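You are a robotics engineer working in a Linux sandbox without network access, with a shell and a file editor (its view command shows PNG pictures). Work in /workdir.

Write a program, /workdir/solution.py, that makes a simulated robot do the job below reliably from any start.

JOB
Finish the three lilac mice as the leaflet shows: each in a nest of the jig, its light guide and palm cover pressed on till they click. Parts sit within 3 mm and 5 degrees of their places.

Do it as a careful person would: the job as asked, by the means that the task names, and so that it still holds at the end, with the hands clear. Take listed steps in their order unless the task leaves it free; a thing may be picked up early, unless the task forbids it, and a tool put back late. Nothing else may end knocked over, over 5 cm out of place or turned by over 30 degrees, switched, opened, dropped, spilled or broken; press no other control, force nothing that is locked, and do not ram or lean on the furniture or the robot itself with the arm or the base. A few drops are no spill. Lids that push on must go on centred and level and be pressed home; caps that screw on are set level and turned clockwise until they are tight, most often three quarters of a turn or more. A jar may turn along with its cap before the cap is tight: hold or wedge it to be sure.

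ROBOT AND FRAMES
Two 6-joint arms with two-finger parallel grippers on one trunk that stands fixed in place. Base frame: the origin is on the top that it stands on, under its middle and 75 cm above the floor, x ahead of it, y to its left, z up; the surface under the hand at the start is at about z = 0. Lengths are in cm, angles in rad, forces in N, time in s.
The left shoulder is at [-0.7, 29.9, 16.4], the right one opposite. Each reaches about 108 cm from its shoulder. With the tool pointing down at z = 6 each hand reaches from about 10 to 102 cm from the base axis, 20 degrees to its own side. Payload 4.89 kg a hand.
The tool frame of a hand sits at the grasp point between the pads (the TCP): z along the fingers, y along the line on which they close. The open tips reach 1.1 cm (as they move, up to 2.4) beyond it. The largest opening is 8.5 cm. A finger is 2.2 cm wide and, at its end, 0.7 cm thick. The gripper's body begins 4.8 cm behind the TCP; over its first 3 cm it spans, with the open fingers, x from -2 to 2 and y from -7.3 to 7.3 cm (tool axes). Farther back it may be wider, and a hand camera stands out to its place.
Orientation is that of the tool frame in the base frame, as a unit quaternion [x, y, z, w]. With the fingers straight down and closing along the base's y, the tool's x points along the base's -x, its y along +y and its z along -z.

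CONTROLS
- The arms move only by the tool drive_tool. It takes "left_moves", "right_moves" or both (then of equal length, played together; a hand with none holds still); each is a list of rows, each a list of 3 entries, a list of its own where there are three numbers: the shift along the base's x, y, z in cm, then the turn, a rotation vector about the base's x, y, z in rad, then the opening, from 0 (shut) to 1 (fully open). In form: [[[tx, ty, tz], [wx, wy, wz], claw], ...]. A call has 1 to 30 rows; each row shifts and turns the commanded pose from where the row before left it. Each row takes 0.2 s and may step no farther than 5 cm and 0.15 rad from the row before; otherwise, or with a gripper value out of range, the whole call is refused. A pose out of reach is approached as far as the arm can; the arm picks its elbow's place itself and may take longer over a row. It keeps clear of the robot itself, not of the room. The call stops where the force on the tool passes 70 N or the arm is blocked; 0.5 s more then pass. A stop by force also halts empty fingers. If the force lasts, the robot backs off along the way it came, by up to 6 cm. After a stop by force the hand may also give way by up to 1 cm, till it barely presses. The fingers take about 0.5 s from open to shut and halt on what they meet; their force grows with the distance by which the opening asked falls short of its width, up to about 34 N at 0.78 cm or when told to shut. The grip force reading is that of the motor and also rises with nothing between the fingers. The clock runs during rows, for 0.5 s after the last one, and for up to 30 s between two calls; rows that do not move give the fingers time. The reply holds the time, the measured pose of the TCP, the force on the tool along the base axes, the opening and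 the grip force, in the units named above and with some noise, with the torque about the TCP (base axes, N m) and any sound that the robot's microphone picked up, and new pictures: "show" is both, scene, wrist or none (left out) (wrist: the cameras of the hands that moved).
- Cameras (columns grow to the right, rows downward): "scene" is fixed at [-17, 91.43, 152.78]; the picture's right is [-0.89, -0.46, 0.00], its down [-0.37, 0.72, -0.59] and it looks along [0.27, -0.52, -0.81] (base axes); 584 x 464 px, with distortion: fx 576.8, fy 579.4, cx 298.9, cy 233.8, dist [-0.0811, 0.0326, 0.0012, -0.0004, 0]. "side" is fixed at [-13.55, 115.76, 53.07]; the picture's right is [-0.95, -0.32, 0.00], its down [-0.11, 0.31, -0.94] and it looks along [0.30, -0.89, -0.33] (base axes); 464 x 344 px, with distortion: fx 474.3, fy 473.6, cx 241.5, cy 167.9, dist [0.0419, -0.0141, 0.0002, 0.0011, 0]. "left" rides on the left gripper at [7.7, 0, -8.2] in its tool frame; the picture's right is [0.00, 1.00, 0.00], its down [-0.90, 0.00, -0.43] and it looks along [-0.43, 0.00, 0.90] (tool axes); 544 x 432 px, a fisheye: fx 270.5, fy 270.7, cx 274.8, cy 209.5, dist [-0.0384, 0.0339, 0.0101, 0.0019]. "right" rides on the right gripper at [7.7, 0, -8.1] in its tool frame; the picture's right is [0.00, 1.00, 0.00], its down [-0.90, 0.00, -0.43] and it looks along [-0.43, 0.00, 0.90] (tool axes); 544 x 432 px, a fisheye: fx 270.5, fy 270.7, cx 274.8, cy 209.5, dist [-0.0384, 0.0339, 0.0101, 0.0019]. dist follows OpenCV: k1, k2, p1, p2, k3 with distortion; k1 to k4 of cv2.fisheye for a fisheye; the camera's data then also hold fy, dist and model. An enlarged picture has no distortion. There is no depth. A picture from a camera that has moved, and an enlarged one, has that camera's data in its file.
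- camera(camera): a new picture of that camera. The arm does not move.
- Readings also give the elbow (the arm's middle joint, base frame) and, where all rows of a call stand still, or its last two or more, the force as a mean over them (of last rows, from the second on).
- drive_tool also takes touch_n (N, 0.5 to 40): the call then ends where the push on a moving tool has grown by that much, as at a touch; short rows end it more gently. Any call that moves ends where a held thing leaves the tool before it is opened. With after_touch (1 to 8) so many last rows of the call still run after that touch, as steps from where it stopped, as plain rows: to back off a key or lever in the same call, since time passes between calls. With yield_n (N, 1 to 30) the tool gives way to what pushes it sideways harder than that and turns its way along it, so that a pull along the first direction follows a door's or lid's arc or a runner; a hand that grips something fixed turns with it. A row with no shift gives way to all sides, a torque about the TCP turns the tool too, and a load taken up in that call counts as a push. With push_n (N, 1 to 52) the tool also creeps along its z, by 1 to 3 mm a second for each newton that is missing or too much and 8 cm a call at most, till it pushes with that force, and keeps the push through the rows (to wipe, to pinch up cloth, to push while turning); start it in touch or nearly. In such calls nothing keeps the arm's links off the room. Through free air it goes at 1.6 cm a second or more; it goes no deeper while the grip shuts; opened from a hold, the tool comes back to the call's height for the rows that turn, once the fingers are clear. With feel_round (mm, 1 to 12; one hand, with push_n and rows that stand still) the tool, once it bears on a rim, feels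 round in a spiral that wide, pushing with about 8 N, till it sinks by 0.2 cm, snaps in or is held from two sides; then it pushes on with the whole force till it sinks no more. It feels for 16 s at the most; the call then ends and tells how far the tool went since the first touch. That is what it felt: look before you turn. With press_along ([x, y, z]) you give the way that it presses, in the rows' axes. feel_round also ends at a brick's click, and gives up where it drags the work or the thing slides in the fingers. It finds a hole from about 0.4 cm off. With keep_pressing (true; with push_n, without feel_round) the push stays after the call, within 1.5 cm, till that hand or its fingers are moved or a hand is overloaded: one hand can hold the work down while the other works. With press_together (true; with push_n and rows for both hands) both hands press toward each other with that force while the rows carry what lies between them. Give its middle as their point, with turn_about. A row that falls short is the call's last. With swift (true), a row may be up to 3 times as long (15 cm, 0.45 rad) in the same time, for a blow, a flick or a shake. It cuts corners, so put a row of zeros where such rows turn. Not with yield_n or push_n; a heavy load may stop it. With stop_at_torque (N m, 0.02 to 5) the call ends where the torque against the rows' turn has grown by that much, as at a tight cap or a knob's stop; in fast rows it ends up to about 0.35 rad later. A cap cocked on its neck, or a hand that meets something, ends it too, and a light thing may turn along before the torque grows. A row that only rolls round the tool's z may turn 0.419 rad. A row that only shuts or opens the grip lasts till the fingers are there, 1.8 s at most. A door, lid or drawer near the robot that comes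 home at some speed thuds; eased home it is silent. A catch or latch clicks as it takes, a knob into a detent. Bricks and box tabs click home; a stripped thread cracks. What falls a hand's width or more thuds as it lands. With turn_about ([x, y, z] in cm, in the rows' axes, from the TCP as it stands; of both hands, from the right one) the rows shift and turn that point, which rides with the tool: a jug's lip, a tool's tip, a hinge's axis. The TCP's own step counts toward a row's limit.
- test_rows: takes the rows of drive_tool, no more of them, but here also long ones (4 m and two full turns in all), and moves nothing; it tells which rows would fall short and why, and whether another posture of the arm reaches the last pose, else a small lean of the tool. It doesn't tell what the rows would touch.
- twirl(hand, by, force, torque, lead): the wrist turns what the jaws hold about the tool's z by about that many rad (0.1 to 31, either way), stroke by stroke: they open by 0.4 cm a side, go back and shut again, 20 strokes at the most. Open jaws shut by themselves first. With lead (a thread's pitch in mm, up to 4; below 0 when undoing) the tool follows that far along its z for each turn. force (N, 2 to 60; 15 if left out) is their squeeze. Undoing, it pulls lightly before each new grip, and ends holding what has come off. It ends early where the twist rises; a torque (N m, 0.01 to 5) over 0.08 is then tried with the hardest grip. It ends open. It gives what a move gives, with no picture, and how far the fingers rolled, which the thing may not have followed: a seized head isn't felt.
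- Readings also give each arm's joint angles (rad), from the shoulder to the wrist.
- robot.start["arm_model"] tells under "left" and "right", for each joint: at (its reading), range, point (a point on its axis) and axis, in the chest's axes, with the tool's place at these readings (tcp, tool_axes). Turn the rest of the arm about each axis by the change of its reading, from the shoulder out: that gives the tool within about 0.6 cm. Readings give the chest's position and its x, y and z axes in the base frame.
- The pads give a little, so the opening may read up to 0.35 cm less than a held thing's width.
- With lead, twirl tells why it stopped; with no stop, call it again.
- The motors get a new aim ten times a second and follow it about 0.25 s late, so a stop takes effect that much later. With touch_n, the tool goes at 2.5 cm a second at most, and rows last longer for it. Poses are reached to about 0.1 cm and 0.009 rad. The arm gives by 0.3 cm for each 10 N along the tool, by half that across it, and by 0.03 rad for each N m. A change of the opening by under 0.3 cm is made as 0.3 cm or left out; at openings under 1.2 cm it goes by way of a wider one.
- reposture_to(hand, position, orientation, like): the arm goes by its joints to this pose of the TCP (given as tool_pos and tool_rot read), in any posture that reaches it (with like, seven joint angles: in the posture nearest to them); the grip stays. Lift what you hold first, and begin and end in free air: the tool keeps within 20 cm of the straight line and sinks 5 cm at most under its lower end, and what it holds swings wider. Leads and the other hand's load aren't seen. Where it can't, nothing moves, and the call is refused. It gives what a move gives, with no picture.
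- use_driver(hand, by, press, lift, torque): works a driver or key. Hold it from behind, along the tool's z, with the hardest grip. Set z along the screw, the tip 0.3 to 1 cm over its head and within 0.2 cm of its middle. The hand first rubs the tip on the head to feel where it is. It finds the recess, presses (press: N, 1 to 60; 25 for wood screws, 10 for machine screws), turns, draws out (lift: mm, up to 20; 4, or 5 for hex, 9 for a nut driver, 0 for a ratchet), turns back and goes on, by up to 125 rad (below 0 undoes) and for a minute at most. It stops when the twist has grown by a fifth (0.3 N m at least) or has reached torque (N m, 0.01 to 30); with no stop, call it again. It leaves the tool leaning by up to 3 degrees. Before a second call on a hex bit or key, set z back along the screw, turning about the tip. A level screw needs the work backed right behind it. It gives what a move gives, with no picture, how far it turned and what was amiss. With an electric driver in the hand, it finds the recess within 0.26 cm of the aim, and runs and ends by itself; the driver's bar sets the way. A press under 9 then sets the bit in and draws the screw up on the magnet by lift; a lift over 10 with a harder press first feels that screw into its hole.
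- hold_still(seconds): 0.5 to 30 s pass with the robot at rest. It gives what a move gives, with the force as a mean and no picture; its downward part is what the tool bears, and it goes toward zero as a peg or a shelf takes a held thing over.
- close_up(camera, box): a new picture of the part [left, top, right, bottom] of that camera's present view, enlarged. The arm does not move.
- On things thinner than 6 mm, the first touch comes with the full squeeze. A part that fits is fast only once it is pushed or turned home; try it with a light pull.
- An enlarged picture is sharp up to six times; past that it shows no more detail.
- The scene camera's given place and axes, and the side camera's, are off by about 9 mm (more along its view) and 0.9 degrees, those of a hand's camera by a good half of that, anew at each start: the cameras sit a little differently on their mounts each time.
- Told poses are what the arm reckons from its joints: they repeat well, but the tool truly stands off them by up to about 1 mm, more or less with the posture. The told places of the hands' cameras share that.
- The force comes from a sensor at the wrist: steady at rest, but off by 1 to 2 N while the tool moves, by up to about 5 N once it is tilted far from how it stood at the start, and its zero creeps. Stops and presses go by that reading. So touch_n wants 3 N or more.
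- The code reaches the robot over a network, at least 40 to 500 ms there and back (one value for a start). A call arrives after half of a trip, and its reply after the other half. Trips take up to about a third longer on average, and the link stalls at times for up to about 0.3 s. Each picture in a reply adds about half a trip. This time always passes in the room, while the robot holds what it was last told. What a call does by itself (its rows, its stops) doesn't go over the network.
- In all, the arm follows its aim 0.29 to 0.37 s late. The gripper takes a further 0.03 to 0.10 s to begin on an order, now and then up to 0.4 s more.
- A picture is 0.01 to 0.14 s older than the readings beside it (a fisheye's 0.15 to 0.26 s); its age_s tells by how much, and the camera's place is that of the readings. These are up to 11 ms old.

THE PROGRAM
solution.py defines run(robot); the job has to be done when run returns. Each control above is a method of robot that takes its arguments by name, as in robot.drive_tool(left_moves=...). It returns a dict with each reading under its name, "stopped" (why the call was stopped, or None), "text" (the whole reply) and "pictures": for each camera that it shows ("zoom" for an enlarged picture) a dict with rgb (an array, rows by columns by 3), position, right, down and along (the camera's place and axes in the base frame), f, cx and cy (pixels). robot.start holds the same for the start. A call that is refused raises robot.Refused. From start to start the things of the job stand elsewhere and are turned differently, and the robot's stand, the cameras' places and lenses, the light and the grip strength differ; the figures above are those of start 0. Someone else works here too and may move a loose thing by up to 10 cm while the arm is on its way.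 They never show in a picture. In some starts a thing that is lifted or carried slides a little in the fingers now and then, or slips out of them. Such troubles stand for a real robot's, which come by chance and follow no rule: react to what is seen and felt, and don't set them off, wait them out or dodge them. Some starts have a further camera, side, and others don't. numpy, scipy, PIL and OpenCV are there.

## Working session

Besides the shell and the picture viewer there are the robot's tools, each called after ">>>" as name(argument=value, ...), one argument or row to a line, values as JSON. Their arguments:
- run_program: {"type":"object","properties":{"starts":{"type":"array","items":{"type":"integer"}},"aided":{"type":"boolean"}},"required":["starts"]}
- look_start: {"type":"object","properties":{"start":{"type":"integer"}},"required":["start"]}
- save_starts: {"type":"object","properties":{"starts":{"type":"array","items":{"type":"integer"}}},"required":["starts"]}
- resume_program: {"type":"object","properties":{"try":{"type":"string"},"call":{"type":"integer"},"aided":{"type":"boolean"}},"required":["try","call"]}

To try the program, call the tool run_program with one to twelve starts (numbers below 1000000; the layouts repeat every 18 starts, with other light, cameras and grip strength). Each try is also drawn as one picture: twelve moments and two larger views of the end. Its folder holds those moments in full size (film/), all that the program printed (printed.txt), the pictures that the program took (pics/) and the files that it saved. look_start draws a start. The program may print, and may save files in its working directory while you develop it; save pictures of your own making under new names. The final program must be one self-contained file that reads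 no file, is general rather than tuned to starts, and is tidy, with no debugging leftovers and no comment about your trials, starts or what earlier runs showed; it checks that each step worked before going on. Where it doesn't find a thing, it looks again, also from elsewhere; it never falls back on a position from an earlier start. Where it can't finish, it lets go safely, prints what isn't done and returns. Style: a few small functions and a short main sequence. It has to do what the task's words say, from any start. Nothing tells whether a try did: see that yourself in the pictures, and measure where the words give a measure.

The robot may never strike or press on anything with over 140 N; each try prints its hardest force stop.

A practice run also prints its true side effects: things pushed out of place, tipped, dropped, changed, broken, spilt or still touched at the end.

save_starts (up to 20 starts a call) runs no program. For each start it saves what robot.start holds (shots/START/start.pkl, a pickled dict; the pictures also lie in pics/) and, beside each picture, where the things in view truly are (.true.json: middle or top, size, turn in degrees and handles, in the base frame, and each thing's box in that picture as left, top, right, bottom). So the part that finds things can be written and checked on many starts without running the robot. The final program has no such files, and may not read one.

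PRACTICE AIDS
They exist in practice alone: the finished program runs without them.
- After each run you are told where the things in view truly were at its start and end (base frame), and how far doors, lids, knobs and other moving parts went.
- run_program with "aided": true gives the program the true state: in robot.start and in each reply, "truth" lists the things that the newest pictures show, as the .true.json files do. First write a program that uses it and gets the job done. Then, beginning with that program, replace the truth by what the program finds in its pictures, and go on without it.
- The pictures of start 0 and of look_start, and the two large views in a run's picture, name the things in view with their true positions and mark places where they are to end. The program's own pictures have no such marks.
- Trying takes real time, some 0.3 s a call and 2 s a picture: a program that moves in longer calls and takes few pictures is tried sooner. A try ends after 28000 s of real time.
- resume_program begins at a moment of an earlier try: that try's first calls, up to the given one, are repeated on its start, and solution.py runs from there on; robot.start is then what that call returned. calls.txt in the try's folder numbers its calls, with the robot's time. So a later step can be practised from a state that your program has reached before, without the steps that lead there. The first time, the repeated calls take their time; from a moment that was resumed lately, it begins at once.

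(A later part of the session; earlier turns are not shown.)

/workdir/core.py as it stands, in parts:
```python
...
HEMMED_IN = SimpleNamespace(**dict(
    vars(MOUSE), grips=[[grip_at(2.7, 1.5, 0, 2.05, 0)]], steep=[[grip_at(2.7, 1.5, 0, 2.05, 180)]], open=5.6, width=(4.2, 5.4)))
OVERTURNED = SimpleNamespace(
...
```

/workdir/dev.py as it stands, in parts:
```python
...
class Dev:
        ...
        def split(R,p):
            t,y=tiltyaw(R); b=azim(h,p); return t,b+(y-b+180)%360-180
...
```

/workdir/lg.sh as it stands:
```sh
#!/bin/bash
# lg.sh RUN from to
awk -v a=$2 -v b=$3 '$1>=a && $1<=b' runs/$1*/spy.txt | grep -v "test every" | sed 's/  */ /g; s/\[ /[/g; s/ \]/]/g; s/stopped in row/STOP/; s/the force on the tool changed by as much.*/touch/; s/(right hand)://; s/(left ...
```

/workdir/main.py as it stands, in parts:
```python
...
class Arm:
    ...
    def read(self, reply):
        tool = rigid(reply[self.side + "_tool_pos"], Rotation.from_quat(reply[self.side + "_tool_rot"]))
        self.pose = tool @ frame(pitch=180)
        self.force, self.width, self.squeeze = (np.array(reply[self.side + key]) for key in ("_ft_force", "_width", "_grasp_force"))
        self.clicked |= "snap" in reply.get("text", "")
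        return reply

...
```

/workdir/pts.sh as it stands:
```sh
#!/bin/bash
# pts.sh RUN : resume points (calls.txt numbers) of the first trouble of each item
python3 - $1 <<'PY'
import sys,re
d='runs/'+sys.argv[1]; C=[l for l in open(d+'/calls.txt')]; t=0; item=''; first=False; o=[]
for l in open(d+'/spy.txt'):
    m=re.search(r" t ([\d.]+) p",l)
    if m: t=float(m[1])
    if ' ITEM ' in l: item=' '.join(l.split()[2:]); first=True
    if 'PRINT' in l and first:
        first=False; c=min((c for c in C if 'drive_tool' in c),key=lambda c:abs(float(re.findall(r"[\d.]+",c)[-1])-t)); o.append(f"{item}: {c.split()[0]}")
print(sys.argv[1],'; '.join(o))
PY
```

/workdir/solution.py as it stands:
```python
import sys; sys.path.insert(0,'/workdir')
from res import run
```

View /workdir/v/a.png

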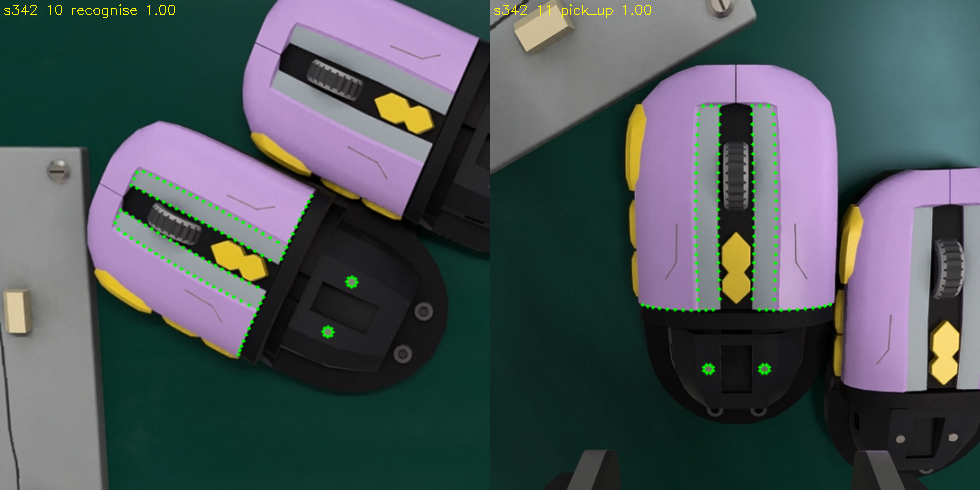

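```bash
cd /workdir; sed -i 's/grip_at(2.7, 1.5, 0, 2.05, 0)/grip_at(3.1, 1.5, 0, 2.1, 0)/; s/grip_at(2.7, 1.5, 0, 2.05, 180)\]\], open=5.6, width=(4.2, 5.4)/grip_at(3.1, 1.5, 0, 2.1, 180)]], open=5, width=(4, 5.4)/' core.py; cat core.py arm.py steps.py > main.py; printf "import sys; sys.path.insert(0,'/workdir')\nfrom res import run\nimport main; main.ATTEMPTS=4\n" > solution.py
```

```text
(no output)
```

>>> resume_program(
  try="055_start342",
  call=71,
  aided=true,
)

```text
start 342: the program ran to its end; ended at 276 s after 64 calls; force stops 0; side effects: none; picture: runs/058_start342/film.png
truly, at the start (base frame, cm): bare lilac mouse middle [26.8, 18.0, 1.9], turned -22.0 degrees; bare lilac mouse middle [42.2, 19.2, 1.9], turned -19.0 degrees; bare lilac mouse middle [23.6, 35.3, 1.9], turned 176.0 degrees; pink light guide middle [28.8, -33.8, 1.6], turned -90.0 degrees; lilac palm cover middle [28.0, -43.6, 1.6], turned -89.0 degrees; pink light guide middle [37.0, -33.8, 1.6], turned -90.0 degrees; lilac palm cover middle [36.7, -42.6, 1.6], turned -92.0 degrees; pink light guide middle [45.2, -33.8, 1.6], turned -90.0 degrees; lilac palm cover middle [45.7, -42.6, 1.6], turned -82.0 degrees; leaflet middle [65.3, -10.2, 13.3], turned -90.0 degrees; left mouse button middle [43.1, 16.1, 2.7], turned to -0.0 degrees (shut 0.0, open 1.0); yellow thumb button middle [44.7, 17.0, 2.2], slid to -0.0 (shut 0.0, open 0.1); yellow speed button middle [41.9, 18.3, 3.4], slid to -0.0 (shut 0.0, open 0.1); scroll wheel middle [41.1, 16.0, 2.4], turned to -0.0 degrees (shut 0.0, open 360.0); right mouse button middle [39.6, 17.3, 2.7], turned to -0.0 degrees (shut 0.0, open 1.0); yellow thumb button middle [29.2, 15.7, 2.2], slid to -0.0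 (shut 0.0, open 0.1)
truly, at the end (base frame, cm): bare lilac mouse middle [26.6, 18.2, 1.9], turned -24.0 degrees; bare lilac mouse middle [37.7, -20.0, 2.9], turned -90.0 degrees; bare lilac mouse middle [23.6, 35.3, 1.9], turned 176.0 degrees; pink light guide middle [28.8, -33.8, 1.6], turned -90.0 degrees; lilac palm cover middle [28.0, -43.6, 1.6], turned -89.0 degrees; pink light guide middle [37.0, -33.8, 1.6], turned -90.0 degrees; lilac palm cover middle [36.7, -42.6, 1.6], turned -92.0 degrees; pink light guide middle [45.2, -33.8, 1.6], turned -90.0 degrees; lilac palm cover middle [45.7, -42.6, 1.6], turned -82.0 degrees; yellow speed button middle [36.7, -20.0, 4.4], slid to -0.0 (shut 0.0, open 0.1); left mouse button middle [35.0, -21.9, 3.7], turned to -0.0 degrees (shut 0.0, open 1.0); right mouse button middle [35.0, -18.2, 3.7], turned to -0.0 degrees (shut 0.0, open 1.0); yellow thumb button middle [36.4, -23.1, 3.2], slid to -0.0 (shut 0.0, open 0.1); scroll wheel middle [34.2, -20.1, 3.4], turned to -0.6 degrees (shut 0.0, open 360.0); leaflet middle [65.3, -10.2, 13.3], turned -90.0 degrees; left mouse button middle [27.2, 15.0, 2.7], turned to -0.0 degrees (shut 0.0, open 1.0)
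truly, parts that move: left mouse button turns from 0 (shut) to 1 (open) degrees: -0 at the start, -0 to -0 on the way, -0 at the end; yellow thumb button slides from 0 (shut) to 1 (open) mm: -0 at the start, -0 to -0 on the way, -0 at the end; yellow speed button slides from 0 (shut) to 1 (open) mm: -0 at the start, -0 to -0 on the way, -0 at the end; scroll wheel turns from 0 (shut) to 360 (open) degrees: -0 at the start, -0.6 to -0 on the way, -0.6 at the end; right mouse button turns from 0 (shut) to 1 (open) degrees: -0 at the start, -0 to -0 on the way, -0 at the end; left mouse button turns from 0 (shut) to 1 (open) degrees: -0 at the start, -0 to -0 on the way, -0 at the end; scroll wheel turns from 0 (shut) to 360 (open) degrees: -0.6 at the start, -0.6 to -0.6 on the way, -0.6 at the end; left mouse button turns from 0 (shut) to 1 (open) degrees: -0 at the start, -0 to -0 on the way, -0 at the end
16 mouse is not between fingers.
32 mouse is not between fingers.
60 DONE mouse -10
calls 64 pics 15 t 275.5 real 200
```

```bash
cd /workdir; ./lg.sh 058_start342 46 61 150 | grep -v "test "; cp main.py keep/main_058.py; ./pts.sh 041_start313; ./pts.sh 041_start312; ./pts.sh 041_start317;  printf "import sys; sys.path.insert(0,'/workdir')\nfrom res import run\nimport main; main.ATTEMPTS=8\n" > solution.py
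```

```text
46 l 4 t 240.8 p [32.85, 15.39, 7.65] F [-0.3, -0.1, 0.6] w 5.04 g 0.1 
47 l 17 {'touch_n': 6} t 244.6 p [32.94, 15.34, 4.08] F [0.5, -0.3, 0.9] w 5.0 g 0.2 STOP 15  touch
48 M pick_up l mouse #11 m=1.00 at [31.5 12.64 -0.05 63.88] d [-0.01 0. -0.05 -0.02 0.3 -0.02] err [-0.01 -0.06 -0.05] -0.1 tilt 0
49 l 4 t 247.1 p [32.92, 15.34, 4.09] F [-0.3, 0.6, 0.8] w 4.61 g 28.3 
50 l 5 t 249.0 p [32.9, 15.36, 10.49] F [-0.1, 0.2, -1.1] w 4.61 g 28.7 
51 l 20 t 254.0 p [40.79, -19.96, 10.15] F [-0.3, 0.1, -0.3] w 4.61 g 28.8 
52 l 4 {'touch_n': 8} t 255.7 p [40.79, -19.96, 10.15] F [-0.3, -0.1, -0.4] w 4.61 g 28.7 
53 M check_hold l mouse #12 m=1.00 at [37.72 -19.98 6.02 -0.04] d [0.02 -0. -0.52 -0.15 0.02 -0.15] err [0.01 0.03 -0.08] -0.0 tilt 0
54 l 9 {'touch_n': 8} t 259.1 p [40.74, -20.04, 7.54] F [0.1, 0.0, -0.3] w 4.61 g 29.0 
55 M check_hold l mouse #13 m=1.00 at [37.65 -20.01 3.42 -0.55] d [0. -0. -0.01 -0.06 -0.09 -0.01] err [-0.05 -0.01 -0.08] -0.6 tilt 0
56 l 4 t 261.4 p [40.75, -20.0, 6.36] F [-0.2, 0.0, 0.0] w 4.61 g 28.2 
57 l 8 {'touch_n': 5} t 263.6 p [40.75, -20.03, 5.1] F [0.1, 0.1, 0.9] w 4.61 g 28.8 STOP 7  touch
58 l 4 t 265.6 p [40.75, -20.03, 5.1] F [-0.4, 0.3, 0.8] w 5.0 g 0.0 
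59 l 5 t 267.5 p [40.76, -20.04, 10.08] F [-0.5, 0.4, -0.2] w 5.0 g 0.1 
60 M seated l mouse #14 m=1.00 at [37.68 -20.05 1.01 0.29] d [0. -0.05 -0.03 0.3 -0.2 0.02] err [-0.03 -0.05 0.01] 0.3 tilt 0
60 PRINT DONE mouse -10
61 l 4 t 269.9 p [40.76, -20.04, 10.07] F [-0.5, 0.1, -0.2] w 5.0 g 0.0 
041_start313 light guide -10: 178; light guide 0: 287; light guide 10: 389; palm cover 0: 776; palm cover 10: 895
041_start312 light guide -10: 166; light guide 0: 266; light guide 10: 372; palm cover 0: 722
041_start317 light guide -10: 161; light guide 0: 544; light guide 10: 619; palm cover -10: 752; palm cover 0: 833
```

>>> resume_program(
  try="041_start313",
  call=776,
  aided=true,
)

```text
start 313: the program ran to its end; ended at 2207 s after 111 calls; force stops 0; side effects: none; picture: runs/059_start313/film.png
truly, at the start (base frame, cm): bare lilac mouse middle [26.9, 20.9, 1.9], turned 124.0 degrees; bare lilac mouse middle [53.9, 21.6, 1.9], turned 19.0 degrees; bare lilac mouse middle [23.0, 40.0, 1.9], turned 96.0 degrees; pink light guide middle [23.8, -28.8, 1.6], turned -90.0 degrees; lilac palm cover middle [23.5, -37.1, 1.6], turned -86.0 degrees; pink light guide middle [32.0, -28.8, 1.6], turned -90.0 degrees; lilac palm cover middle [32.9, -37.2, 1.6], turned -89.0 degrees; pink light guide middle [40.2, -28.8, 1.6], turned -90.0 degrees; lilac palm cover middle [40.6, -38.5, 1.6], turned -82.0 degrees; leaflet middle [58.7, -10.1, 13.3], turned -81.0 degrees; right mouse button middle [53.1, 18.5, 2.7], turned to -0.0 degrees (shut 0.0, open 1.0); scroll wheel middle [55.0, 18.3, 2.4], turned to -0.0 degrees (shut 0.0, open 360.0); left mouse button middle [56.5, 19.7, 2.7], turned to -0.0 degrees (shut 0.0, open 1.0); yellow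 speed button middle [54.2, 20.7, 3.4], slid to -0.0 (shut 0.0, open 0.1); right mouse button middle [30.1, 20.8, 2.7], turned to -0.0 degrees (shut 0.0, open 1.0); scroll wheel middle [29.8, 22.8, 2.4], turned to -0.0 degrees (shut 0.0, open 360.0)
truly, at the end (base frame, cm): bare lilac mouse middle [32.6, -15.0, 2.9], turned -90.0 degrees; bare lilac mouse middle [32.7, -5.0, 2.9], turned -89.0 degrees; bare lilac mouse middle [32.7, 5.0, 2.9], turned -90.0 degrees; pink light guide middle [33.7, -5.0, 3.8], turned -88.0 degrees; lilac palm cover middle [23.5, -37.1, 1.6], turned -86.0 degrees; pink light guide middle [33.7, -15.0, 3.8], turned -90.0 degrees; lilac palm cover middle [36.5, -5.0, 3.4], turned -88.0 degrees; pink light guide middle [33.8, 5.0, 3.8], turned 90.0 degrees; lilac palm cover middle [36.5, -15.0, 3.4], turned -90.0 degrees; yellow speed button middle [31.7, -5.0, 4.4], slid to -0.0 (shut 0.0, open 0.1); left mouse button middle [30.0, -6.9, 3.7], turned to -0.0 degrees (shut 0.0, open 1.0); right mouse button middle [30.0, -3.2, 3.7], turned to -0.0 degrees (shut 0.0, open 1.0); yellow thumb button middle [31.5, -8.1, 3.2], slid to -0.0 (shut 0.0, open 0.1); scroll wheel middle [29.2, -5.1, 3.4], turned to -8.1 degrees (shut 0.0, open 360.0); yellow thumb button middle [31.5, 1.9, 3.2], slid to -0.0 (shut 0.0, open 0.1); yellow speed button middle [31.8, 5.0, 4.4], slid to -0.0 (shut 0.0, open 0.1)
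truly, parts that move: right mouse button turns from 0 (shut) to 1 (open) degrees: -0 at the start, -0 to -0 on the way, -0 at the end; scroll wheel turns from 0 (shut) to 360 (open) degrees: -0 at the start, -0 to -0 on the way, -0 at the end; left mouse button turns from 0 (shut) to 1 (open) degrees: -0 at the start, -0 to -0 on the way, -0 at the end; yellow speed button slides from 0 (shut) to 1 (open) mm: -0 at the start, -0 to -0 on the way, -0 at the end; right mouse button turns from 0 (shut) to 1 (open) degrees: -0 at the start, -0 to -0 on the way, -0 at the end; scroll wheel turns from 0 (shut) to 360 (open) degrees: -0 at the start, -0 to -0 on the way, -0 at the end; right mouse button turns from 0 (shut) to 1 (open) degrees: -0 at the start, -0 to 0.5 on the way, -0 at the end; scroll wheel turns from 0 (shut) to 360 (open) degrees: -0 at the start, -8.1 to -0 on the way, -8.1 at the end
107 DONE palm cover 0
calls 111 pics 19 t 2206.7 real 392
```

```bash
cd /workdir; python3 - <<'E'
import re,ast
s=open('main.py').read(); t=ast.parse(s)
names=set()
for n in ast.walk(t):
    if isinstance(n,(ast.FunctionDef,ast.ClassDef)): names.add(n.name)
    if isinstance(n,ast.Name) and isinstance(n.ctx,ast.Store): names.add(n.id)
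    if isinstance(n,ast.keyword) and n.arg: names.add(n.arg)
    if isinstance(n,ast.Attribute) and isinstance(n.ctx,ast.Store): names.add(n.attr)
print('once:',[x for x in names if len(re.findall(r'\b'+x+r'\b',s))==1])
print('long:',[(i+1,len(l)) for i,l in enumerate(s.split('\n')) if len(l)>120])
print('funcs',sorted([(n.end_lineno-n.lineno+1,n.name) for n in ast.walk(t) if isinstance(n,ast.FunctionDef)])[-8:], s.count('\n'))
E
```

```text
once: ['clockwise', 'indexing', 'touch_n', 'reverse', 'push_n', 'run', 'returnPoints', 'initial', 'yield_n', 'borderValue', 'order']
long: [(73, 123), (74, 129), (95, 135), (203, 122), (301, 122), (317, 128), (331, 123), (335, 128), (338, 124), (366, 123), (370, 128), (411, 132), (501, 129), (572, 125), (592, 122), (617, 129), (629, 126), (854, 131), (861, 123), (863, 127), (870, 121), (1017, 131)]
funcs [(17, 'calibrate'), (18, 'install'), (18, 'lay_guide'), (19, 'pick_up'), (20, 'find'), (21, 'search'), (23, 'pinch_up'), (27, 'fit')] 1039
```

```bash
cd /workdir && ls && wc -l core.py arm.py steps.py main.py && cat core.py
```

```text
__pycache__
arm.py
cal0.py
calt.py
cfit.py
core.py
core_v1.py
dev.py
devrun.py
exp1.py
exp2.py
exp3.py
exp4.py
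exp5.py
first.pkl
gfit.py
hold.py
inject.py
injm.py
keep
laid.py
lays.py
lg.sh
main.py
mfit.py
mice.pkl
mont.py
off.py
ortho.py
pics
plain.py
pts.sh
reach.py
res.py
runs
sh2.py
shots
show.py
solution.py
spy.py
start0
steps.py
steps_v1.py
t.py
t10.py
t11.py
t12.py
t13.py
t14.py
t15.py
t16.py
t17.py
t18.py
t19.py
t2.py
t20.py
t21.py
t3.py
t4.py
t5.py
t6.py
t7.py
t8.py
t9.py
tray.pkl
v
vis.py
  378 core.py
  151 arm.py
  510 steps.py
 1039 main.py
 2078 total
"""Put three mice into the jig, then press a light guide and a palm cover onto each.

Lengths are in cm and angles in degrees. A pose is a 4x4 matrix in the base frame.
A mouse's frame lies on its foot, with x towards its rear; its parts' frames are parallel to it.
A hand's frame lies at the TCP, with z away from the fingertips and the camera on the -x side.
"""
from contextlib import suppress
from types import SimpleNamespace

import cv2
import numpy as np
from numpy.linalg import inv, norm
from scipy.ndimage import gaussian_filter1d
from scipy.spatial.transform import Rotation


# ---------------------------------------------------------------- poses

def rigid(position, rotation):
    pose = np.eye(4)
    pose[:3, :3], pose[:3, 3] = rotation.as_matrix(), position
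    return pose


def frame(x=0, y=0, z=0, yaw=0, pitch=0, roll=0):
    return rigid([x, y, z], Rotation.from_euler("ZYX", [yaw, pitch, roll], degrees=True))


def numbers(pose):
    return np.r_[pose[:3, 3], Rotation.from_matrix(pose[:3, :3]).as_euler("ZYX", degrees=True)]


def place(pose, points):
    return np.asarray(points, float) @ pose[:3, :3].T + pose[:3, 3]


def turned(pose, yaw):
    """A pose turned on the spot, about the vertical."""
    return rigid(pose[:3, 3], Rotation.from_matrix((frame(yaw=yaw) @ pose)[:3, :3]))


def near(pose, other, distance, angle=180):
    gap = inv(other) @ pose
    return norm(gap[:3, 3]) < distance and np.degrees(Rotation.from_matrix(gap[:3, :3]).magnitude()) <= angle


# ---------------------------------------------------------------- what the things look like

def trace(points, step=0.25):
    """Cut a line into short segments. Seen from above, the stronger side of an edge is on its left."""
    points = np.asarray(points, float)
    cuts = [np.linspace(a, b, 1 + max(1, round(norm((b - a) / step)))) for a, b in zip(points, points[1:])]
    return np.concatenate([np.stack([cut[:-1], cut[1:]], 1) for cut in cuts])


def mirrored(*lines):
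    segments = np.concatenate([trace(line) for line in lines])
    return np.concatenate([segments, segments[:, ::-1] * [1, -1, 1]])


def rectangle(x0, x1, y0, y1):
    return trace([(x0, y0, 0), (x1, y0, 0), (x1, y1, 0), (x0, y1, 0), (x0, y0, 0)])


def arch(x, half_width, top, bottom, power=0.8):
    angle = np.linspace(0, np.pi, 25)
    across, up = np.sign(np.cos(angle)) * np.abs(np.cos(angle)) ** power, np.abs(np.sin(angle)) ** power
    return np.c_[np.full(25, x), half_width * across, bottom + (top - bottom) * up]


def outline(view, pose, cloud, step=0.2):
    """The silhouette of a convex shell, without the chords that span its openings."""
    corners = cloud[cv2.convexHull(np.float32(view.project(place(pose, cloud))), clockwise=True, returnPoints=False)[:, 0]]
    return np.concatenate([trace(pair, step) for pair in zip(corners, np.roll(corners, -1, 0)) if norm(pair[0] - pair[1]) < 1.6])


def patch(xs, ys, z):
    return np.array([(x, y, z) for x in xs for y in ys], float)


def block(x0, x1, y0, y1, z):
    return patch(np.linspace(x0, x1, 2 + int((x1 - x0) / .3)), np.linspace(y0, y1, 2 + int((y1 - y0) / .3)), z)


NEST_YS = (-10, 0, 10)
JIG_MARKS = np.concatenate([rectangle(-4, -1.6, y + .39, y - .39) for y in NEST_YS])
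STRIP_XS = [-5.3, -4.5, -3.5, -2.5, -1.5, -0.5, 0.1]
MOUSE_LIGHT = mirrored(
    np.c_[STRIP_XS, [.46, .49, .52, .53, .54, .52, .49], [2.27, 2.54, 2.86, 3.12, 3.37, 3.61, 3.71]],
    np.c_[np.full(6, .27), [.6, 1.25, 2, 2.5, 2.85, 3.05], [3.75, 3.82, 3.74, 3.58, 3.40, 3.20]],
    [(2.645 + .178 * np.cos(a), .946 + .178 * np.sin(a), 3.09) for a in np.linspace(0, 2 * np.pi, 9)])
MOUSE_TINT = mirrored(
    np.c_[STRIP_XS, [1.07, 1.12, 1.16, 1.19, 1.19, 1.17, 1.16], [2.34, 2.61, 2.91, 3.18, 3.43, 3.65, 3.77]],
    [(-5.385, .35, 2.28), (-5.385, 1.05, 2.28)])
MOUSE_FEET = np.concatenate([rectangle(4.09, 4.92, 1.5, -1.5), rectangle(-5.16, -4.34, 1.9, .48), rectangle(-5.16, -4.34, -.48, -1.9)])
COVER_SHELL = np.concatenate([arch(*section) for section in [
    (-2.46, 3.28, 1.55, -.83), (-1.5, 3.30, 1.53, -.97), (-.5, 3.24, 1.33, -1.13), (.4, 2.94, .93, -1.27),
    (1.2, 2.48, .42, -1.39), (1.8, 1.88, -.15, -1.48), (2.2, 1.28, -.68, -1.54), (2.46, .5, -1.21, -1.55)]])
COVER_RIM = trace(arch(-2.46, 3.13, 1.40, -.83)[5:-5])
COVER_LOGO = mirrored([(-.33, -.29, 1.28), (-.73, -.02, 1.40)])
GUIDE_BAND = np.concatenate([arch(x, 3.25, 1.15, -1.15) for x in (-.2, .2)])
GUIDE_UNDERSIDE = mirrored(arch(0, 2.97, .41, -1.15, 1)[:12])
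GUIDE_BODY = np.concatenate([GUIDE_BAND, GUIDE_UNDERSIDE.mean(1), [(0, -.3, -.05), (0, .3, -.05)]])
MOUSE_TOP = np.concatenate([np.minimum(COVER_SHELL + (3.88, 0, 2.43), (9, 9, 1.2))] + [
    arch(x, np.interp(x, [-6.3, -5, 1.3, 1.4, 4.7, 5.5], [1.5, 3.2, 3.3, 2.4, 2, 1]),
         np.interp(x, [-6.3, -5.3, -3.5, 0, 1.3, 1.4, 3.5, 5.5], [1.9, 2.9, 3.7, 4.3, 4.3, 3.1, 3.1, 1.6]), 1.2, .5)
    for x in np.arange(-6.3, 5.5, .3)])
NEST_TOP = np.concatenate([MOUSE_TOP + (.65, 0, 0), block(-6.5, -5.5, -1.2, 1.2, .8), block(6.7, 7.7, -1.2, 1.2, .8),
                           block(-4.5, -3.2, -3.9, 3.9, .8), block(3.1, 4.4, -4.1, 4.1, .8)])
FIXTURES = np.concatenate([block(-9.5, 9.5, -16, 16, 0), block(-12.3, 12.3, -39.4, -18.3, -.6)]
                          + [block(x - .6, x + .6, -27.5, -20.1, .7) for x in (-8.2, 0, 8.2)]
                          + [NEST_TOP + (0, y, 0) for y in NEST_YS])


def jig_edges(view, pose):
    return [("light", JIG_MARKS)]


def mouse_edges(view, pose):
    return [("light", MOUSE_LIGHT), ("tint", MOUSE_TINT)]


def sole_edges(view, pose):
    return [("light", MOUSE_FEET)]


def guide_edges(view, pose):
    eye, (starts, ends) = place(inv(pose), view.pose[:3, 3]), GUIDE_UNDERSIDE.swapaxes(0, 1)
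    side = 1 if eye[0] > 0 else -1
    rim = np.where(np.cross(ends - starts, eye - starts)[:, 0] > 0, -.2, .2)
    underside = GUIDE_UNDERSIDE[:, ::-side] + rim[:, None, None] * [side, 0, 0]
    return [("pink", outline(view, pose, GUIDE_BAND, (.04, .3, .3)))] + [("pink", underside)] * int(abs(eye[0]) > 0.2)


def shell_edges(view, pose):
    return [("tint", outline(view, pose, COVER_SHELL))]


def cover_edges(view, pose):
    seen_from_front = place(inv(pose), view.pose[:3, 3])[0] < -4
    return shell_edges(view, pose) + [("light", COVER_LOGO)] + [("tint", COVER_RIM)] * int(seen_from_front)


# ---------------------------------------------------------------- pictures

def project(lens, camera, points):
    x, y, z = np.moveaxis(place(inv(camera), points), -1, 0)
    if lens.get("model") == "fisheye":
        angle = np.arctan2(np.hypot(x, y), z)
        gain = angle * np.polyval([*lens["dist"][::-1], 1], angle ** 2) / (np.hypot(x, y) + 1e-9)
    else:
        gain = 1 / np.maximum(z, 1e-3)
    return np.stack([lens["cx"] + lens["f"] * gain * x, lens["cy"] + lens.get("fy", lens["f"]) * gain * y], -1)


def camera_axes(picture):
    return Rotation.from_matrix(np.transpose([picture[key] for key in ("right", "down", "along")]))


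class View:
    def __init__(self, picture, pose, balance):
        self.lens, self.pose = picture, pose
        self.rgb = cv2.GaussianBlur(np.float32(picture["rgb"] * balance), (0, 0), 0.8)
        red, green, blue = cv2.split(self.rgb)
        tint = (red + blue) / 2 - green
        pink = tint - np.clip(1.5 * (blue - red), 0, tint.clip(0))
        self.planes = {"light": (red + green + blue) / 3, "tint": tint, "pink": pink}

    def project(self, points, shift=np.eye(4)):
        return project(self.lens, self.pose @ shift, points)

    def gap(self, pose, other):
        """How far apart two poses appear, in cm across the line of sight."""
        ray, other_ray = pose[:3, 3] - self.pose[:3, 3], other[:3, 3] - self.pose[:3, 3]
        return norm(np.cross(ray, other_ray)) / norm(ray)

    def blank_out(self, points):
        cv2.fillConvexPoly(self.rgb, cv2.convexHull(np.int32(self.project(points).round())), (0, 255, 0))


def sample(image, pixels):
    return cv2.remap(image, np.float32(pixels), None, cv2.INTER_LINEAR, borderValue=(np.nan,) * 4)


def find_edges(view, shift, plane, segments, reach):
    """For each segment: the pixel of the best edge across it, and its normal in cm a pixel (NaN if there is none)."""
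    ends = view.project(segments, shift)
    middle, along = ends.mean(1), ends[:, 1] - ends[:, 0]
    normal = along[:, ::-1] * [1, -1] / (norm(along, axis=1, keepdims=True) + 1e-9)
    scale = view.lens["f"] / norm(segments.mean(1) - view.pose[:3, 3], axis=1)
    half = int(reach * np.median(scale)) + 2
    steps = np.arange(-half - 5, half + 6)
    profile = sample(view.planes[plane], middle[:, None] + steps[:, None] * normal[:, None])
    slope = np.nan_to_num(gaussian_filter1d(profile, 1.2, order=1))[:, 5:-5]
    peak = 1 + np.argmax(slope[:, 1:-1] * (1 - 0.5 * (steps[6:-6] / half) ** 2), axis=1)
    before, top, after = np.take_along_axis(slope, peak[:, None] + [-1, 0, 1], 1).T
    offset = peak - half + np.clip((after - before) / np.maximum(2 * (2 * top - before - after), 1e-6), -1, 1)
    scale[top < max(1.0, 0.25 * np.median(top))] = np.nan
    return middle + offset[:, None] * normal, normal / scale[:, None]


def fit(views, edges, pose, slack, start=(), reach=0.8):
    """Shift a pose (six slacks), and the camera's mount (six more), till the model's edges lie on the pictures' edges."""
    slack, state = (np.r_[values, np.zeros(12 - len(values))] for values in (slack, start))

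    def unpack(state):
        return pose @ frame(*(state * slack)[:6]), frame(*(state * slack)[6:])

    def errors(state):
        now, shift = unpack(state)
        return np.concatenate([((view.project(place(now, points), shift) - pixels) * normals).sum(1)
                               for view, points, pixels, normals in matches])

    free = np.flatnonzero(slack)
    for reach in np.geomspace(reach, 0.1, 7):
        now, shift = unpack(state)
        matches = [(view, segments.mean(1), *find_edges(view, shift, plane, place(now, segments), reach))
                   for view in views for plane, segments in edges(view, now)]
        error = errors(state)
        jacobian = np.nan_to_num([errors(state + 1e-3 * np.eye(12)[i]) - error for i in free]) * 1e3
        error, step = np.nan_to_num(error), np.zeros(len(free))
        for _ in range(4):
            weighted = jacobian / (0.07 ** 2 * (1 + ((error + step @ jacobian) / (0.3 * reach)) ** 2) ** 2)
            step = -np.linalg.solve(weighted @ jacobian.T + np.eye(len(free)), weighted @ error + state[free])
        state[free] += step
    now, shift = unpack(state)
    tolerance = max(0.04, 0.8 * norm(now[:3, 3] - views[0].pose[:3, 3]) / views[0].lens["f"])
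    return SimpleNamespace(pose=now, shift=shift, state=state, match=np.mean(np.abs(errors(state)) < tolerance))


def best_fit(views, edges, pose, slack):
    """Fit from scattered starting points, till one of them matches well."""
    best = fit(views, edges, pose, slack)
    for start in np.random.default_rng(0).uniform(-2, 2, (30, 6)):
        if best.match > 0.82:
            break
        other = fit(views, edges, pose, slack, start)
        if other.match > best.match + 0.05:
            best = other
    return best


CELL = 0.25


def colour_map(view, colour, grid, z):
    """Which cells of the level plane at a height show a colour."""
    red, green, blue = cv2.split(sample(view.rgb, view.project(np.dstack([grid, np.full(grid.shape[:2], z)]))))
    light, tint = (red + green + blue) / 3, (red + blue) / 2 - green
    rosy = (tint > 0.08 * light + 4) & (red > green)
    return {"lilac": rosy & (blue > 1.04 * red),
            "pink": cv2.dilate(np.uint8(rosy & (blue < 1.1 * red)), np.ones((2, 2))) > 0,
            "black": (light < 80) & (green < 1.3 * red + 8),
            "grey": (light > 50) & (np.ptp([red, green, blue], axis=0) < 0.45 * light),
            "spot": cv2.dilate(np.uint8(light / 3 > 15 + cv2.erode(light, np.ones((7, 7)))), np.ones((3, 3))) > 0,
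            "mark": light < 0.72 * cv2.morphologyEx(np.nan_to_num(light), cv2.MORPH_CLOSE, np.ones((7, 7)))}[colour]


def search(view, kind, centre, span):
    """The spots of the bench, round a point, at which a kind's coloured patches show."""
    grid = np.stack(np.meshgrid(*[np.arange(c - span, c + span, CELL) for c in centre[:2]], indexing="ij"), -1)
    maps = [colour_map(view, colour, grid, points[0, 2]) == shows for colour, shows, points in kind.patches]
    cells, found = np.argwhere(maps[0]), []
    for yaw in kind.yaws:
        offsets = [np.int32(np.round(place(frame(yaw=yaw), points)[:, :2] / CELL)) for _, _, points in kind.patches]
        at, score = cells - offsets[0][0], np.ones(len(cells))
        for layer, offset in zip(maps, offsets):
            index = np.clip(at[:, None] + offset, 0, len(grid) - 1)
            share = layer[index[..., 0], index[..., 1]].mean(1)
            at, score = at[share > 0.5], (score * share)[share > 0.5]
        found.append(np.c_[score, grid[0, 0] + at * CELL, np.full(len(at), yaw)][score > kind.score])
    found, poses = np.concatenate(found), []
    while len(found):
        best = found[found[:, 0].argmax()]
        around = norm(found[:, 1:3] - best[1:3], axis=1) < 4
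        ties = found[around & (found[:, 0] > 0.97 * best[0]) & (np.abs(found[:, 3] - best[3]) < 25)].mean(0)
        poses.append(frame(*ties[1:3], 0, ties[3]))
        found = found[~around]
    return poses


# ---------------------------------------------------------------- the kinds of things

def grip_at(x, z, tilt, reach, yaw):
    """The hand's pose that puts the middle of the fingertips at a point of a thing's middle plane."""
    return frame(x, 0, z, 0, tilt) @ frame(0, 0, reach, yaw)


def mouse_grips(yaw, *tilts):
    return [grip_at(max(1.3, 1.8 - 1.7 * lean), 0.95 + 0.45 * abs(lean), tilt, 1.75, yaw)
            for tilt, lean in zip(tilts, np.sin(np.radians(tilts)))]


def leaning(grips, angle):
    """The same grips with the hand leaning to either side, and a little higher."""
    return [frame(z=1.2, roll=roll) @ frame(z=-1) @ grip for grip in grips for roll in (angle, -angle)]


def band_spots(y, z, slope, *twists):
    """Places on both halves of a guide's band, with x along the band."""
    return [frame(0, y * side, z, 0, 90) @ frame(yaw=(90 - slope) * side + twist) for side in (1, -1) for twist in twists]


def cover_grips(*tilts):
    return [frame(pitch=9) @ grip_at(-1.2, -1.15 + 1.1 * abs(lean), tilt, 1.85, yaw)
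            for tilt, lean in zip(tilts, np.sin(np.radians(tilts))) for yaw in (0, 180)]


def waist_grips(kind, tilts):
    return [grip_at(*kind.waist, tilt, 0, 0) @ frame(roll=roll) @ frame(0, 0, 1.3, yaw)
            for roll in (0, 15, -15) for tilt in tilts for yaw in (0, 180)]


JIG = SimpleNamespace(
    name="jig", edges=jig_edges, rest=frame(z=1), radius=15, yaws=range(-20, 21, 2), score=0.6, nudges=[],
    patches=[("mark", True, patch([-2.8, -3.6, -2], NEST_YS, 1)), ("grey", True, patch([0, 3, 5], NEST_YS, 1)),
             ("grey", True, patch([-8.5, 8.5], range(-14, 15, 4), 1)), ("grey", False, patch([-11, 11], range(-14, 15, 4), 1))],
    lying=([1, 1, 1, 4, 0, 0], 0.4))
MOUSE = SimpleNamespace(
    name="mouse", edges=mouse_edges, rest=frame(), radius=8, yaws=range(0, 360, 8), score=0.4, nudges=[],
    patches=[("lilac", True, patch([-2, -.5, -1.2, -3, -4, -4.8], [-2.1, 2.1], 3)),
             ("black", True, patch([1.2, 2, 3, 4], [-1.8, 0, 1.8], 2.6)),
             ("lilac", False, patch([-4.5, -3.5, -2.5, -1.5, -.5], [-.5, .5], 3.1)),
             ("lilac", False, np.r_[patch([-5, -3, -1], [-4.2, 4.2], 2.3), patch([-7.3], [-2, 0, 2], 2.3)])],
    lying=([.6, .6, .5, 8, 5, 5], 0.58), in_hand=([.6, .3, .6, 3, 12, 5], 0.55), hovers=(5.5, 2.4),
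    grips=[mouse_grips(0, 0, 10, -10), mouse_grips(0, 20, -20)],
    steep=[mouse_grips(180, 0, -20, 20, -30, -35) + mouse_grips(0, 30, 40),
           leaning(mouse_grips(0, 0, 20, -20) + mouse_grips(180, 0, -20, 20), 10)],
    open=8.5, shut=0, width=(6, 6.9), supply=(5, 30), seat=frame(), play=(.4, 4), blot=MOUSE_TOP[MOUSE_TOP[:, 0] < 1])
HEMMED_IN = SimpleNamespace(**dict(
    vars(MOUSE), grips=[[grip_at(3.1, 1.5, 0, 2.1, 0)]], steep=[[grip_at(3.1, 1.5, 0, 2.1, 180)]], open=5, width=(4, 5.4)))
OVERTURNED = SimpleNamespace(
    name="overturned mouse", edges=sole_edges, rest=frame(z=3.9, roll=180), radius=8, yaws=range(0, 180, 6), score=0.8,
    nudges=[frame(0, 0, 0, yaw, 0, roll) for yaw in (0, 180) for roll in (-40, 0, 40)],
    patches=[("spot", True, patch([4.6, -4.6], [-.9, .9], 4)), ("black", True, patch([-3.4, -1, 0, 1, 3.4], [-1.3, 0, 1.3], 4)),
             ("spot", False, patch([-1, 0, 1], [-1.3, 0, 1.3], 4))],
    lying=([.8, .8, .8, 10, 10, 15], 0.7), hovers=(), open=8.5, shut=0, width=(5, 7.6), waist=(1.8, 1.5),
    ways=[(frame(0, 0, 3.8, 0, -7, 180), grip_at(2, 1.2, 115, 1.75, 180), [frame(0, 0, 5.4, yaw, -60) for yaw in (0, 45)])])
GUIDE = SimpleNamespace(
    name="light guide", edges=guide_edges, rest=frame(z=1.6), radius=5, yaws=range(-90, 90, 6), score=0.7, nudges=[],
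    patches=[("pink", True, patch([0], [0, -.8, .8, -1.6, 1.6, -2.2, 2.2], 2.3)),
             ("pink", False, np.r_[patch([-1.8, 1.8], [-2, 0, 2], 2.3), patch([0], [-4.2, 4.2], 2.3)]),
             ("lilac", False, patch([-1, 1], [-2, 0, 2], 2.3))],
    lying=([.5, 1.3, .3, 8, 1, 1], 0.6), in_hand=([.05, .6, .15, 1, 1, 4], 0.42), hovers=(2.4,),
    grips=[[grip_at(0, .72, 0, 2.4, yaw) for yaw in (90, -90)]], steep=[],
    open=1.6, shut=0, width=(.15, .6), supply=(8, -24), seat=frame(1.07, 0, 2.77), play=(.4, 10), button=(1.3, 0, 4.05),
    blot=GUIDE_BAND * (2.5, 1.05, 1.05))
FALLEN = SimpleNamespace(
    name="fallen light guide", edges=guide_edges, rest=frame(z=2.5), radius=5, yaws=range(0, 180, 8), score=0.65,
    nudges=[frame(0, 0, 0, yaw, pitch) @ frame(z=-.75) for yaw in (-30, 0, 30) for pitch in range(0, 360, 45)],
    patches=[("pink", True, patch([0], [0, -.5, .5, -1, 1, -1.5, 1.5, -2, 2], 2.5))],
    lying=([1.5, 1, 1.5, 15, 15, 10], 0.5), in_hand=([.3, .4, .4, 6, 6, 5], 0.55),
    shoulders=band_spots(2.4, .1, 37, 0),
    spots=[spot for at in [(0, .7, 0), (.9, .65, 8), (1.7, .5, 18), (2.4, .1, 37), (2.9, -.5, 58), (3.3, -1.4, 70)]
           for spot in band_spots(*at, -20, 0, 20, 160, 180, 200)],
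    open=2.1, shut=0, width=(.15, 1.7))
COVER = SimpleNamespace(
    name="palm cover", edges=cover_edges, rest=frame(z=1.6, pitch=-9), radius=5, yaws=range(0, 360, 15), score=0.7,
    nudges=[frame(pitch=9) @ frame(yaw=yaw, pitch=-9) for yaw in range(40, 360, 40)],
    patches=[("lilac", True, patch([0, -1.6, -.8, .8, 1.5], [0, -.6, .6], 2.2)),
             ("lilac", True, patch([-1.8, -.8, .2], [-2.4, 2.4], 1.8)),
             ("lilac", False, np.r_[patch([-3.4], [-2, 0, 2], 1.6), patch([-1.5, .5], [-4.1, 4.1], 1.6),
                                    patch([2.6], [-2.7, 2.7], 1.6), patch([3.4], [0], 1.6)])],
    lying=([.6, .6, .5, 10, 5, 5], 0.7), in_hand=([.5, .1, .5, 2, 12, 2], 0.5), hovers=(2.4,),
    grips=[cover_grips(0), cover_grips(10)], steep=[cover_grips(20, -15, 30, -30, 40)],
    open=7.5, shut=5.75, width=(5.6, 6.8), supply=(8, -33), seat=frame(3.88, 0, 2.43), play=(.4, 4), button=(3.5, 0, 3.95),
    blot=COVER_SHELL * 1.05)
TIPPED = SimpleNamespace(
    name="tipped palm cover", edges=shell_edges, rest=frame(z=2), radius=5, yaws=range(0, 180, 15), score=0.8,
    nudges=[frame(0, 0, z, yaw, pitch) for yaw in range(0, 360, 45) for z, pitch in [(-.8, 156), (.7, -90), (1, -45), (1, 30)]],
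    patches=[("lilac", True, patch([0, -.5, .5], [0, -.8, .8, -1.6, 1.6], 2.5))],
    lying=([.6, .6, .8, 10, 10, 8], 0.5), hovers=(), open=7.5, shut=5.75, width=(5.6, 6.8), waist=(-1.2, -.65),
    ways=[(COVER.rest, None, []),
          (frame(z=1.2, pitch=156), grip_at(-.5, -.9, -88, 1.85, 0), [frame(0, 0, 2.8, yaw, 41) for yaw in (180, 225)]),
          (frame(z=2.5, pitch=-90), grip_at(-1.2, -.65, 80, 1.3, 0), [frame(0, 0, 2.2, yaw, -38) for yaw in (0, 45)])])
LEAFLET = SimpleNamespace(blot=patch(range(-13, 30, 6), range(-36, 37, 6), 1))
GUIDE.dropped, COVER.dropped, MOUSE.dropped = [FALLEN], [TIPPED], [OVERTURNED]
CLEARING = frame(11, 14, 0, -90)
```

```bash
cd /workdir && cat arm.py
```

```text
# ---------------------------------------------------------------- an arm

class Trouble(Exception):
    """A step did not work."""


class OutOfReach(Trouble):
    """Neither arm can take a thing in the way that was asked."""


LANE_X, CARRY_Z, HIGH_Z = 32, 10.5, 38
WRIST_LENGTH, WRIST_OFFSET = 27, 13.3
STILL = [0, 0, 0]


class Arm:
    def __init__(self, robot, side):
        self.robot, self.side, self.sign = robot, side, 1 if side == "left" else -1
        self.base = np.add(robot.start["chest position"], robot.start["arm_model"][side]["point"][0])[:2]
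        self.clicked = False
        self.read(robot.start)
        self.lens = robot.start["pictures"][side]
        self.eye = inv(self.pose) @ rigid(self.pose[:3, 3], camera_axes(self.lens))
        self.mount = inv(self.pose @ self.eye) @ rigid(self.lens["position"], camera_axes(self.lens))
        self.balance, self.claw, self.parked = np.ones(3), 1.0, False
        self.jig = self.put_back_at = None

    def read(self, reply):
        tool = rigid(reply[self.side + "_tool_pos"], Rotation.from_quat(reply[self.side + "_tool_rot"]))
        self.pose = tool @ frame(pitch=180)
        self.force, self.width, self.squeeze = (np.array(reply[self.side + key]) for key in ("_ft_force", "_width", "_grasp_force"))
        self.clicked |= "snap" in reply.get("text", "")
        return reply

    def heading(self, at):
        """The yaw at which the last joint is in the middle of its range."""
        x, y = place(frame(*at), [0, 0, WRIST_LENGTH])[:2] - self.base
        return np.degrees(np.arctan2(y, x) + self.sign * np.arcsin(min(1, WRIST_OFFSET / np.hypot(x, y))))

    def unwound(self, pose):
        at = numbers(pose)
        at[3] -= 360 * round((at[3] - self.heading(at)) / 360)
        return at

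    def route(self, start, goal):
        """Way points that keep long moves, and their turning, in the free lane between the robot and the leaflet."""
        start, goal = self.unwound(start), self.unwound(goal)
        if norm(goal[:2] - start[:2]) < 12 and abs(goal[3] - start[3]) < 45:
            return [goal]
        stops = [np.r_[x, at[1], max(at[2], CARRY_Z), at[3:]]
                 for at, x in ((start, start[0]), (start, LANE_X), (goal, LANE_X), (goal, goal[0]))]
        for at in stops[1:3]:
            at[3] = np.clip(at[3], self.heading(at) - 165, self.heading(at) + 165)
        return stops + [goal]

    def rows(self, stops, shift=3.5, turn=7.5):
        track = [self.unwound(self.pose)]
        for stop in stops:
            gap = np.abs(stop - track[-1])
            count = int(np.ceil(max(norm(gap[:3]) / shift, gap[3:].sum() / turn, 1)))
            track += list(np.linspace(track[-1], stop, count + 1)[1:])
        poses = [frame(*at) for at in track]
        return [[(b - a)[:3, 3].tolist(), Rotation.from_matrix(b[:3, :3] @ a[:3, :3].T).as_rotvec().tolist(), self.claw]
                for a, b in zip(poses, poses[1:])]

    def reaches(self, *goals):
        stops = [stop for a, b in zip((self.pose,) + goals, goals) for stop in self.route(a, b)]
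        for turn in (45, 90):
            rows = self.rows(stops, 100, turn)
            if len(rows) <= 30:
                break
        try:
            return "fall short" not in self.robot.test_rows(**{self.side + "_moves": rows})["text"]
        except self.robot.Refused:
            return False

    def drive(self, rows, **options):
        rows = rows + [[STILL, STILL, self.claw]] * 3
        for first in range(0, len(rows), 30):
            reply = self.read(self.robot.drive_tool(**{self.side + "_moves": rows[first:first + 30]}, **options))
            if reply["stopped"]:
                break
        return reply

    def follow(self, stops):
        reply = self.drive(self.rows(stops))
        if reply["stopped"] or not near(self.pose, frame(*stops[-1]), 1, 5):
            raise Trouble(f"the {self.side} arm did not arrive: {reply['stopped'] or 'out of reach'}")

    def move(self, goal):
        self.follow(self.route(self.pose, goal))

    def settle(self, goal):
        for _ in range(3):
            self.move(goal)
            if near(self.pose, goal, 0.035):
                break

    def shift(self, by):
        return self.drive([[list(by), STILL, self.claw]])

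    def touches(self, goal, force, step=0.3):
        """Go slowly to a pose; tell whether something was in the way."""
        return bool(self.drive(self.rows([self.unwound(goal)], step), touch_n=force)["stopped"])

    def grip(self, opening):
        self.claw = min(1.0, opening / 8.5)
        for _ in range(3):
            if not self.shift(STILL)["stopped"]:
                break

    def holds(self, kind):
        return self.squeeze > 1.5 and kind.width[0] < self.width < kind.width[1]

    def rise(self, height):
        at = self.unwound(self.pose)
        at[2] = max(at[2], height)
        self.follow([at])

    def swing(self, angles):
        return [np.r_[self.base + 40 * np.array([np.cos(a), self.sign * np.sin(a)]), HIGH_Z, self.sign * np.degrees(a) / 2, 0, 0]
                for a in np.radians(angles)]

    def park(self):
        """Swing the arm round to its own side, where the other one has the whole table."""
        if not self.parked:
            with suppress(Trouble):
                self.rise(HIGH_Z)
            self.move(frame(*self.swing([0])[0]))
            self.follow(self.swing([40, 80, 120]))
            self.parked = True

    def unpark(self):
        if self.parked:
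            self.follow(self.swing([80, 40, 0]))
            self.parked = False

    def look(self, centre=None, radius=None):
        """The whole picture of the hand's camera, or a close-up of what lies round a point."""
        if centre is None:
            picture = self.robot.camera(camera=self.side)["pictures"][self.side]
        else:
            camera = self.pose @ self.eye @ self.mount
            pixel = project(self.lens, camera, centre)
            half = max(46, self.lens["f"] * np.arctan2(radius, norm(centre - camera[:3, 3])))
            size = np.array(self.lens["rgb"].shape[1::-1]) - 1
            box = np.r_[np.clip(pixel - half, 0, size - 92), np.clip(pixel + half, 92, size)]
            picture = self.robot.close_up(camera=self.side, box=[int(edge) for edge in box])["pictures"]["zoom"]
        return View(picture, rigid(self.pose[:3, 3], camera_axes(picture)) @ self.mount, self.balance)
```

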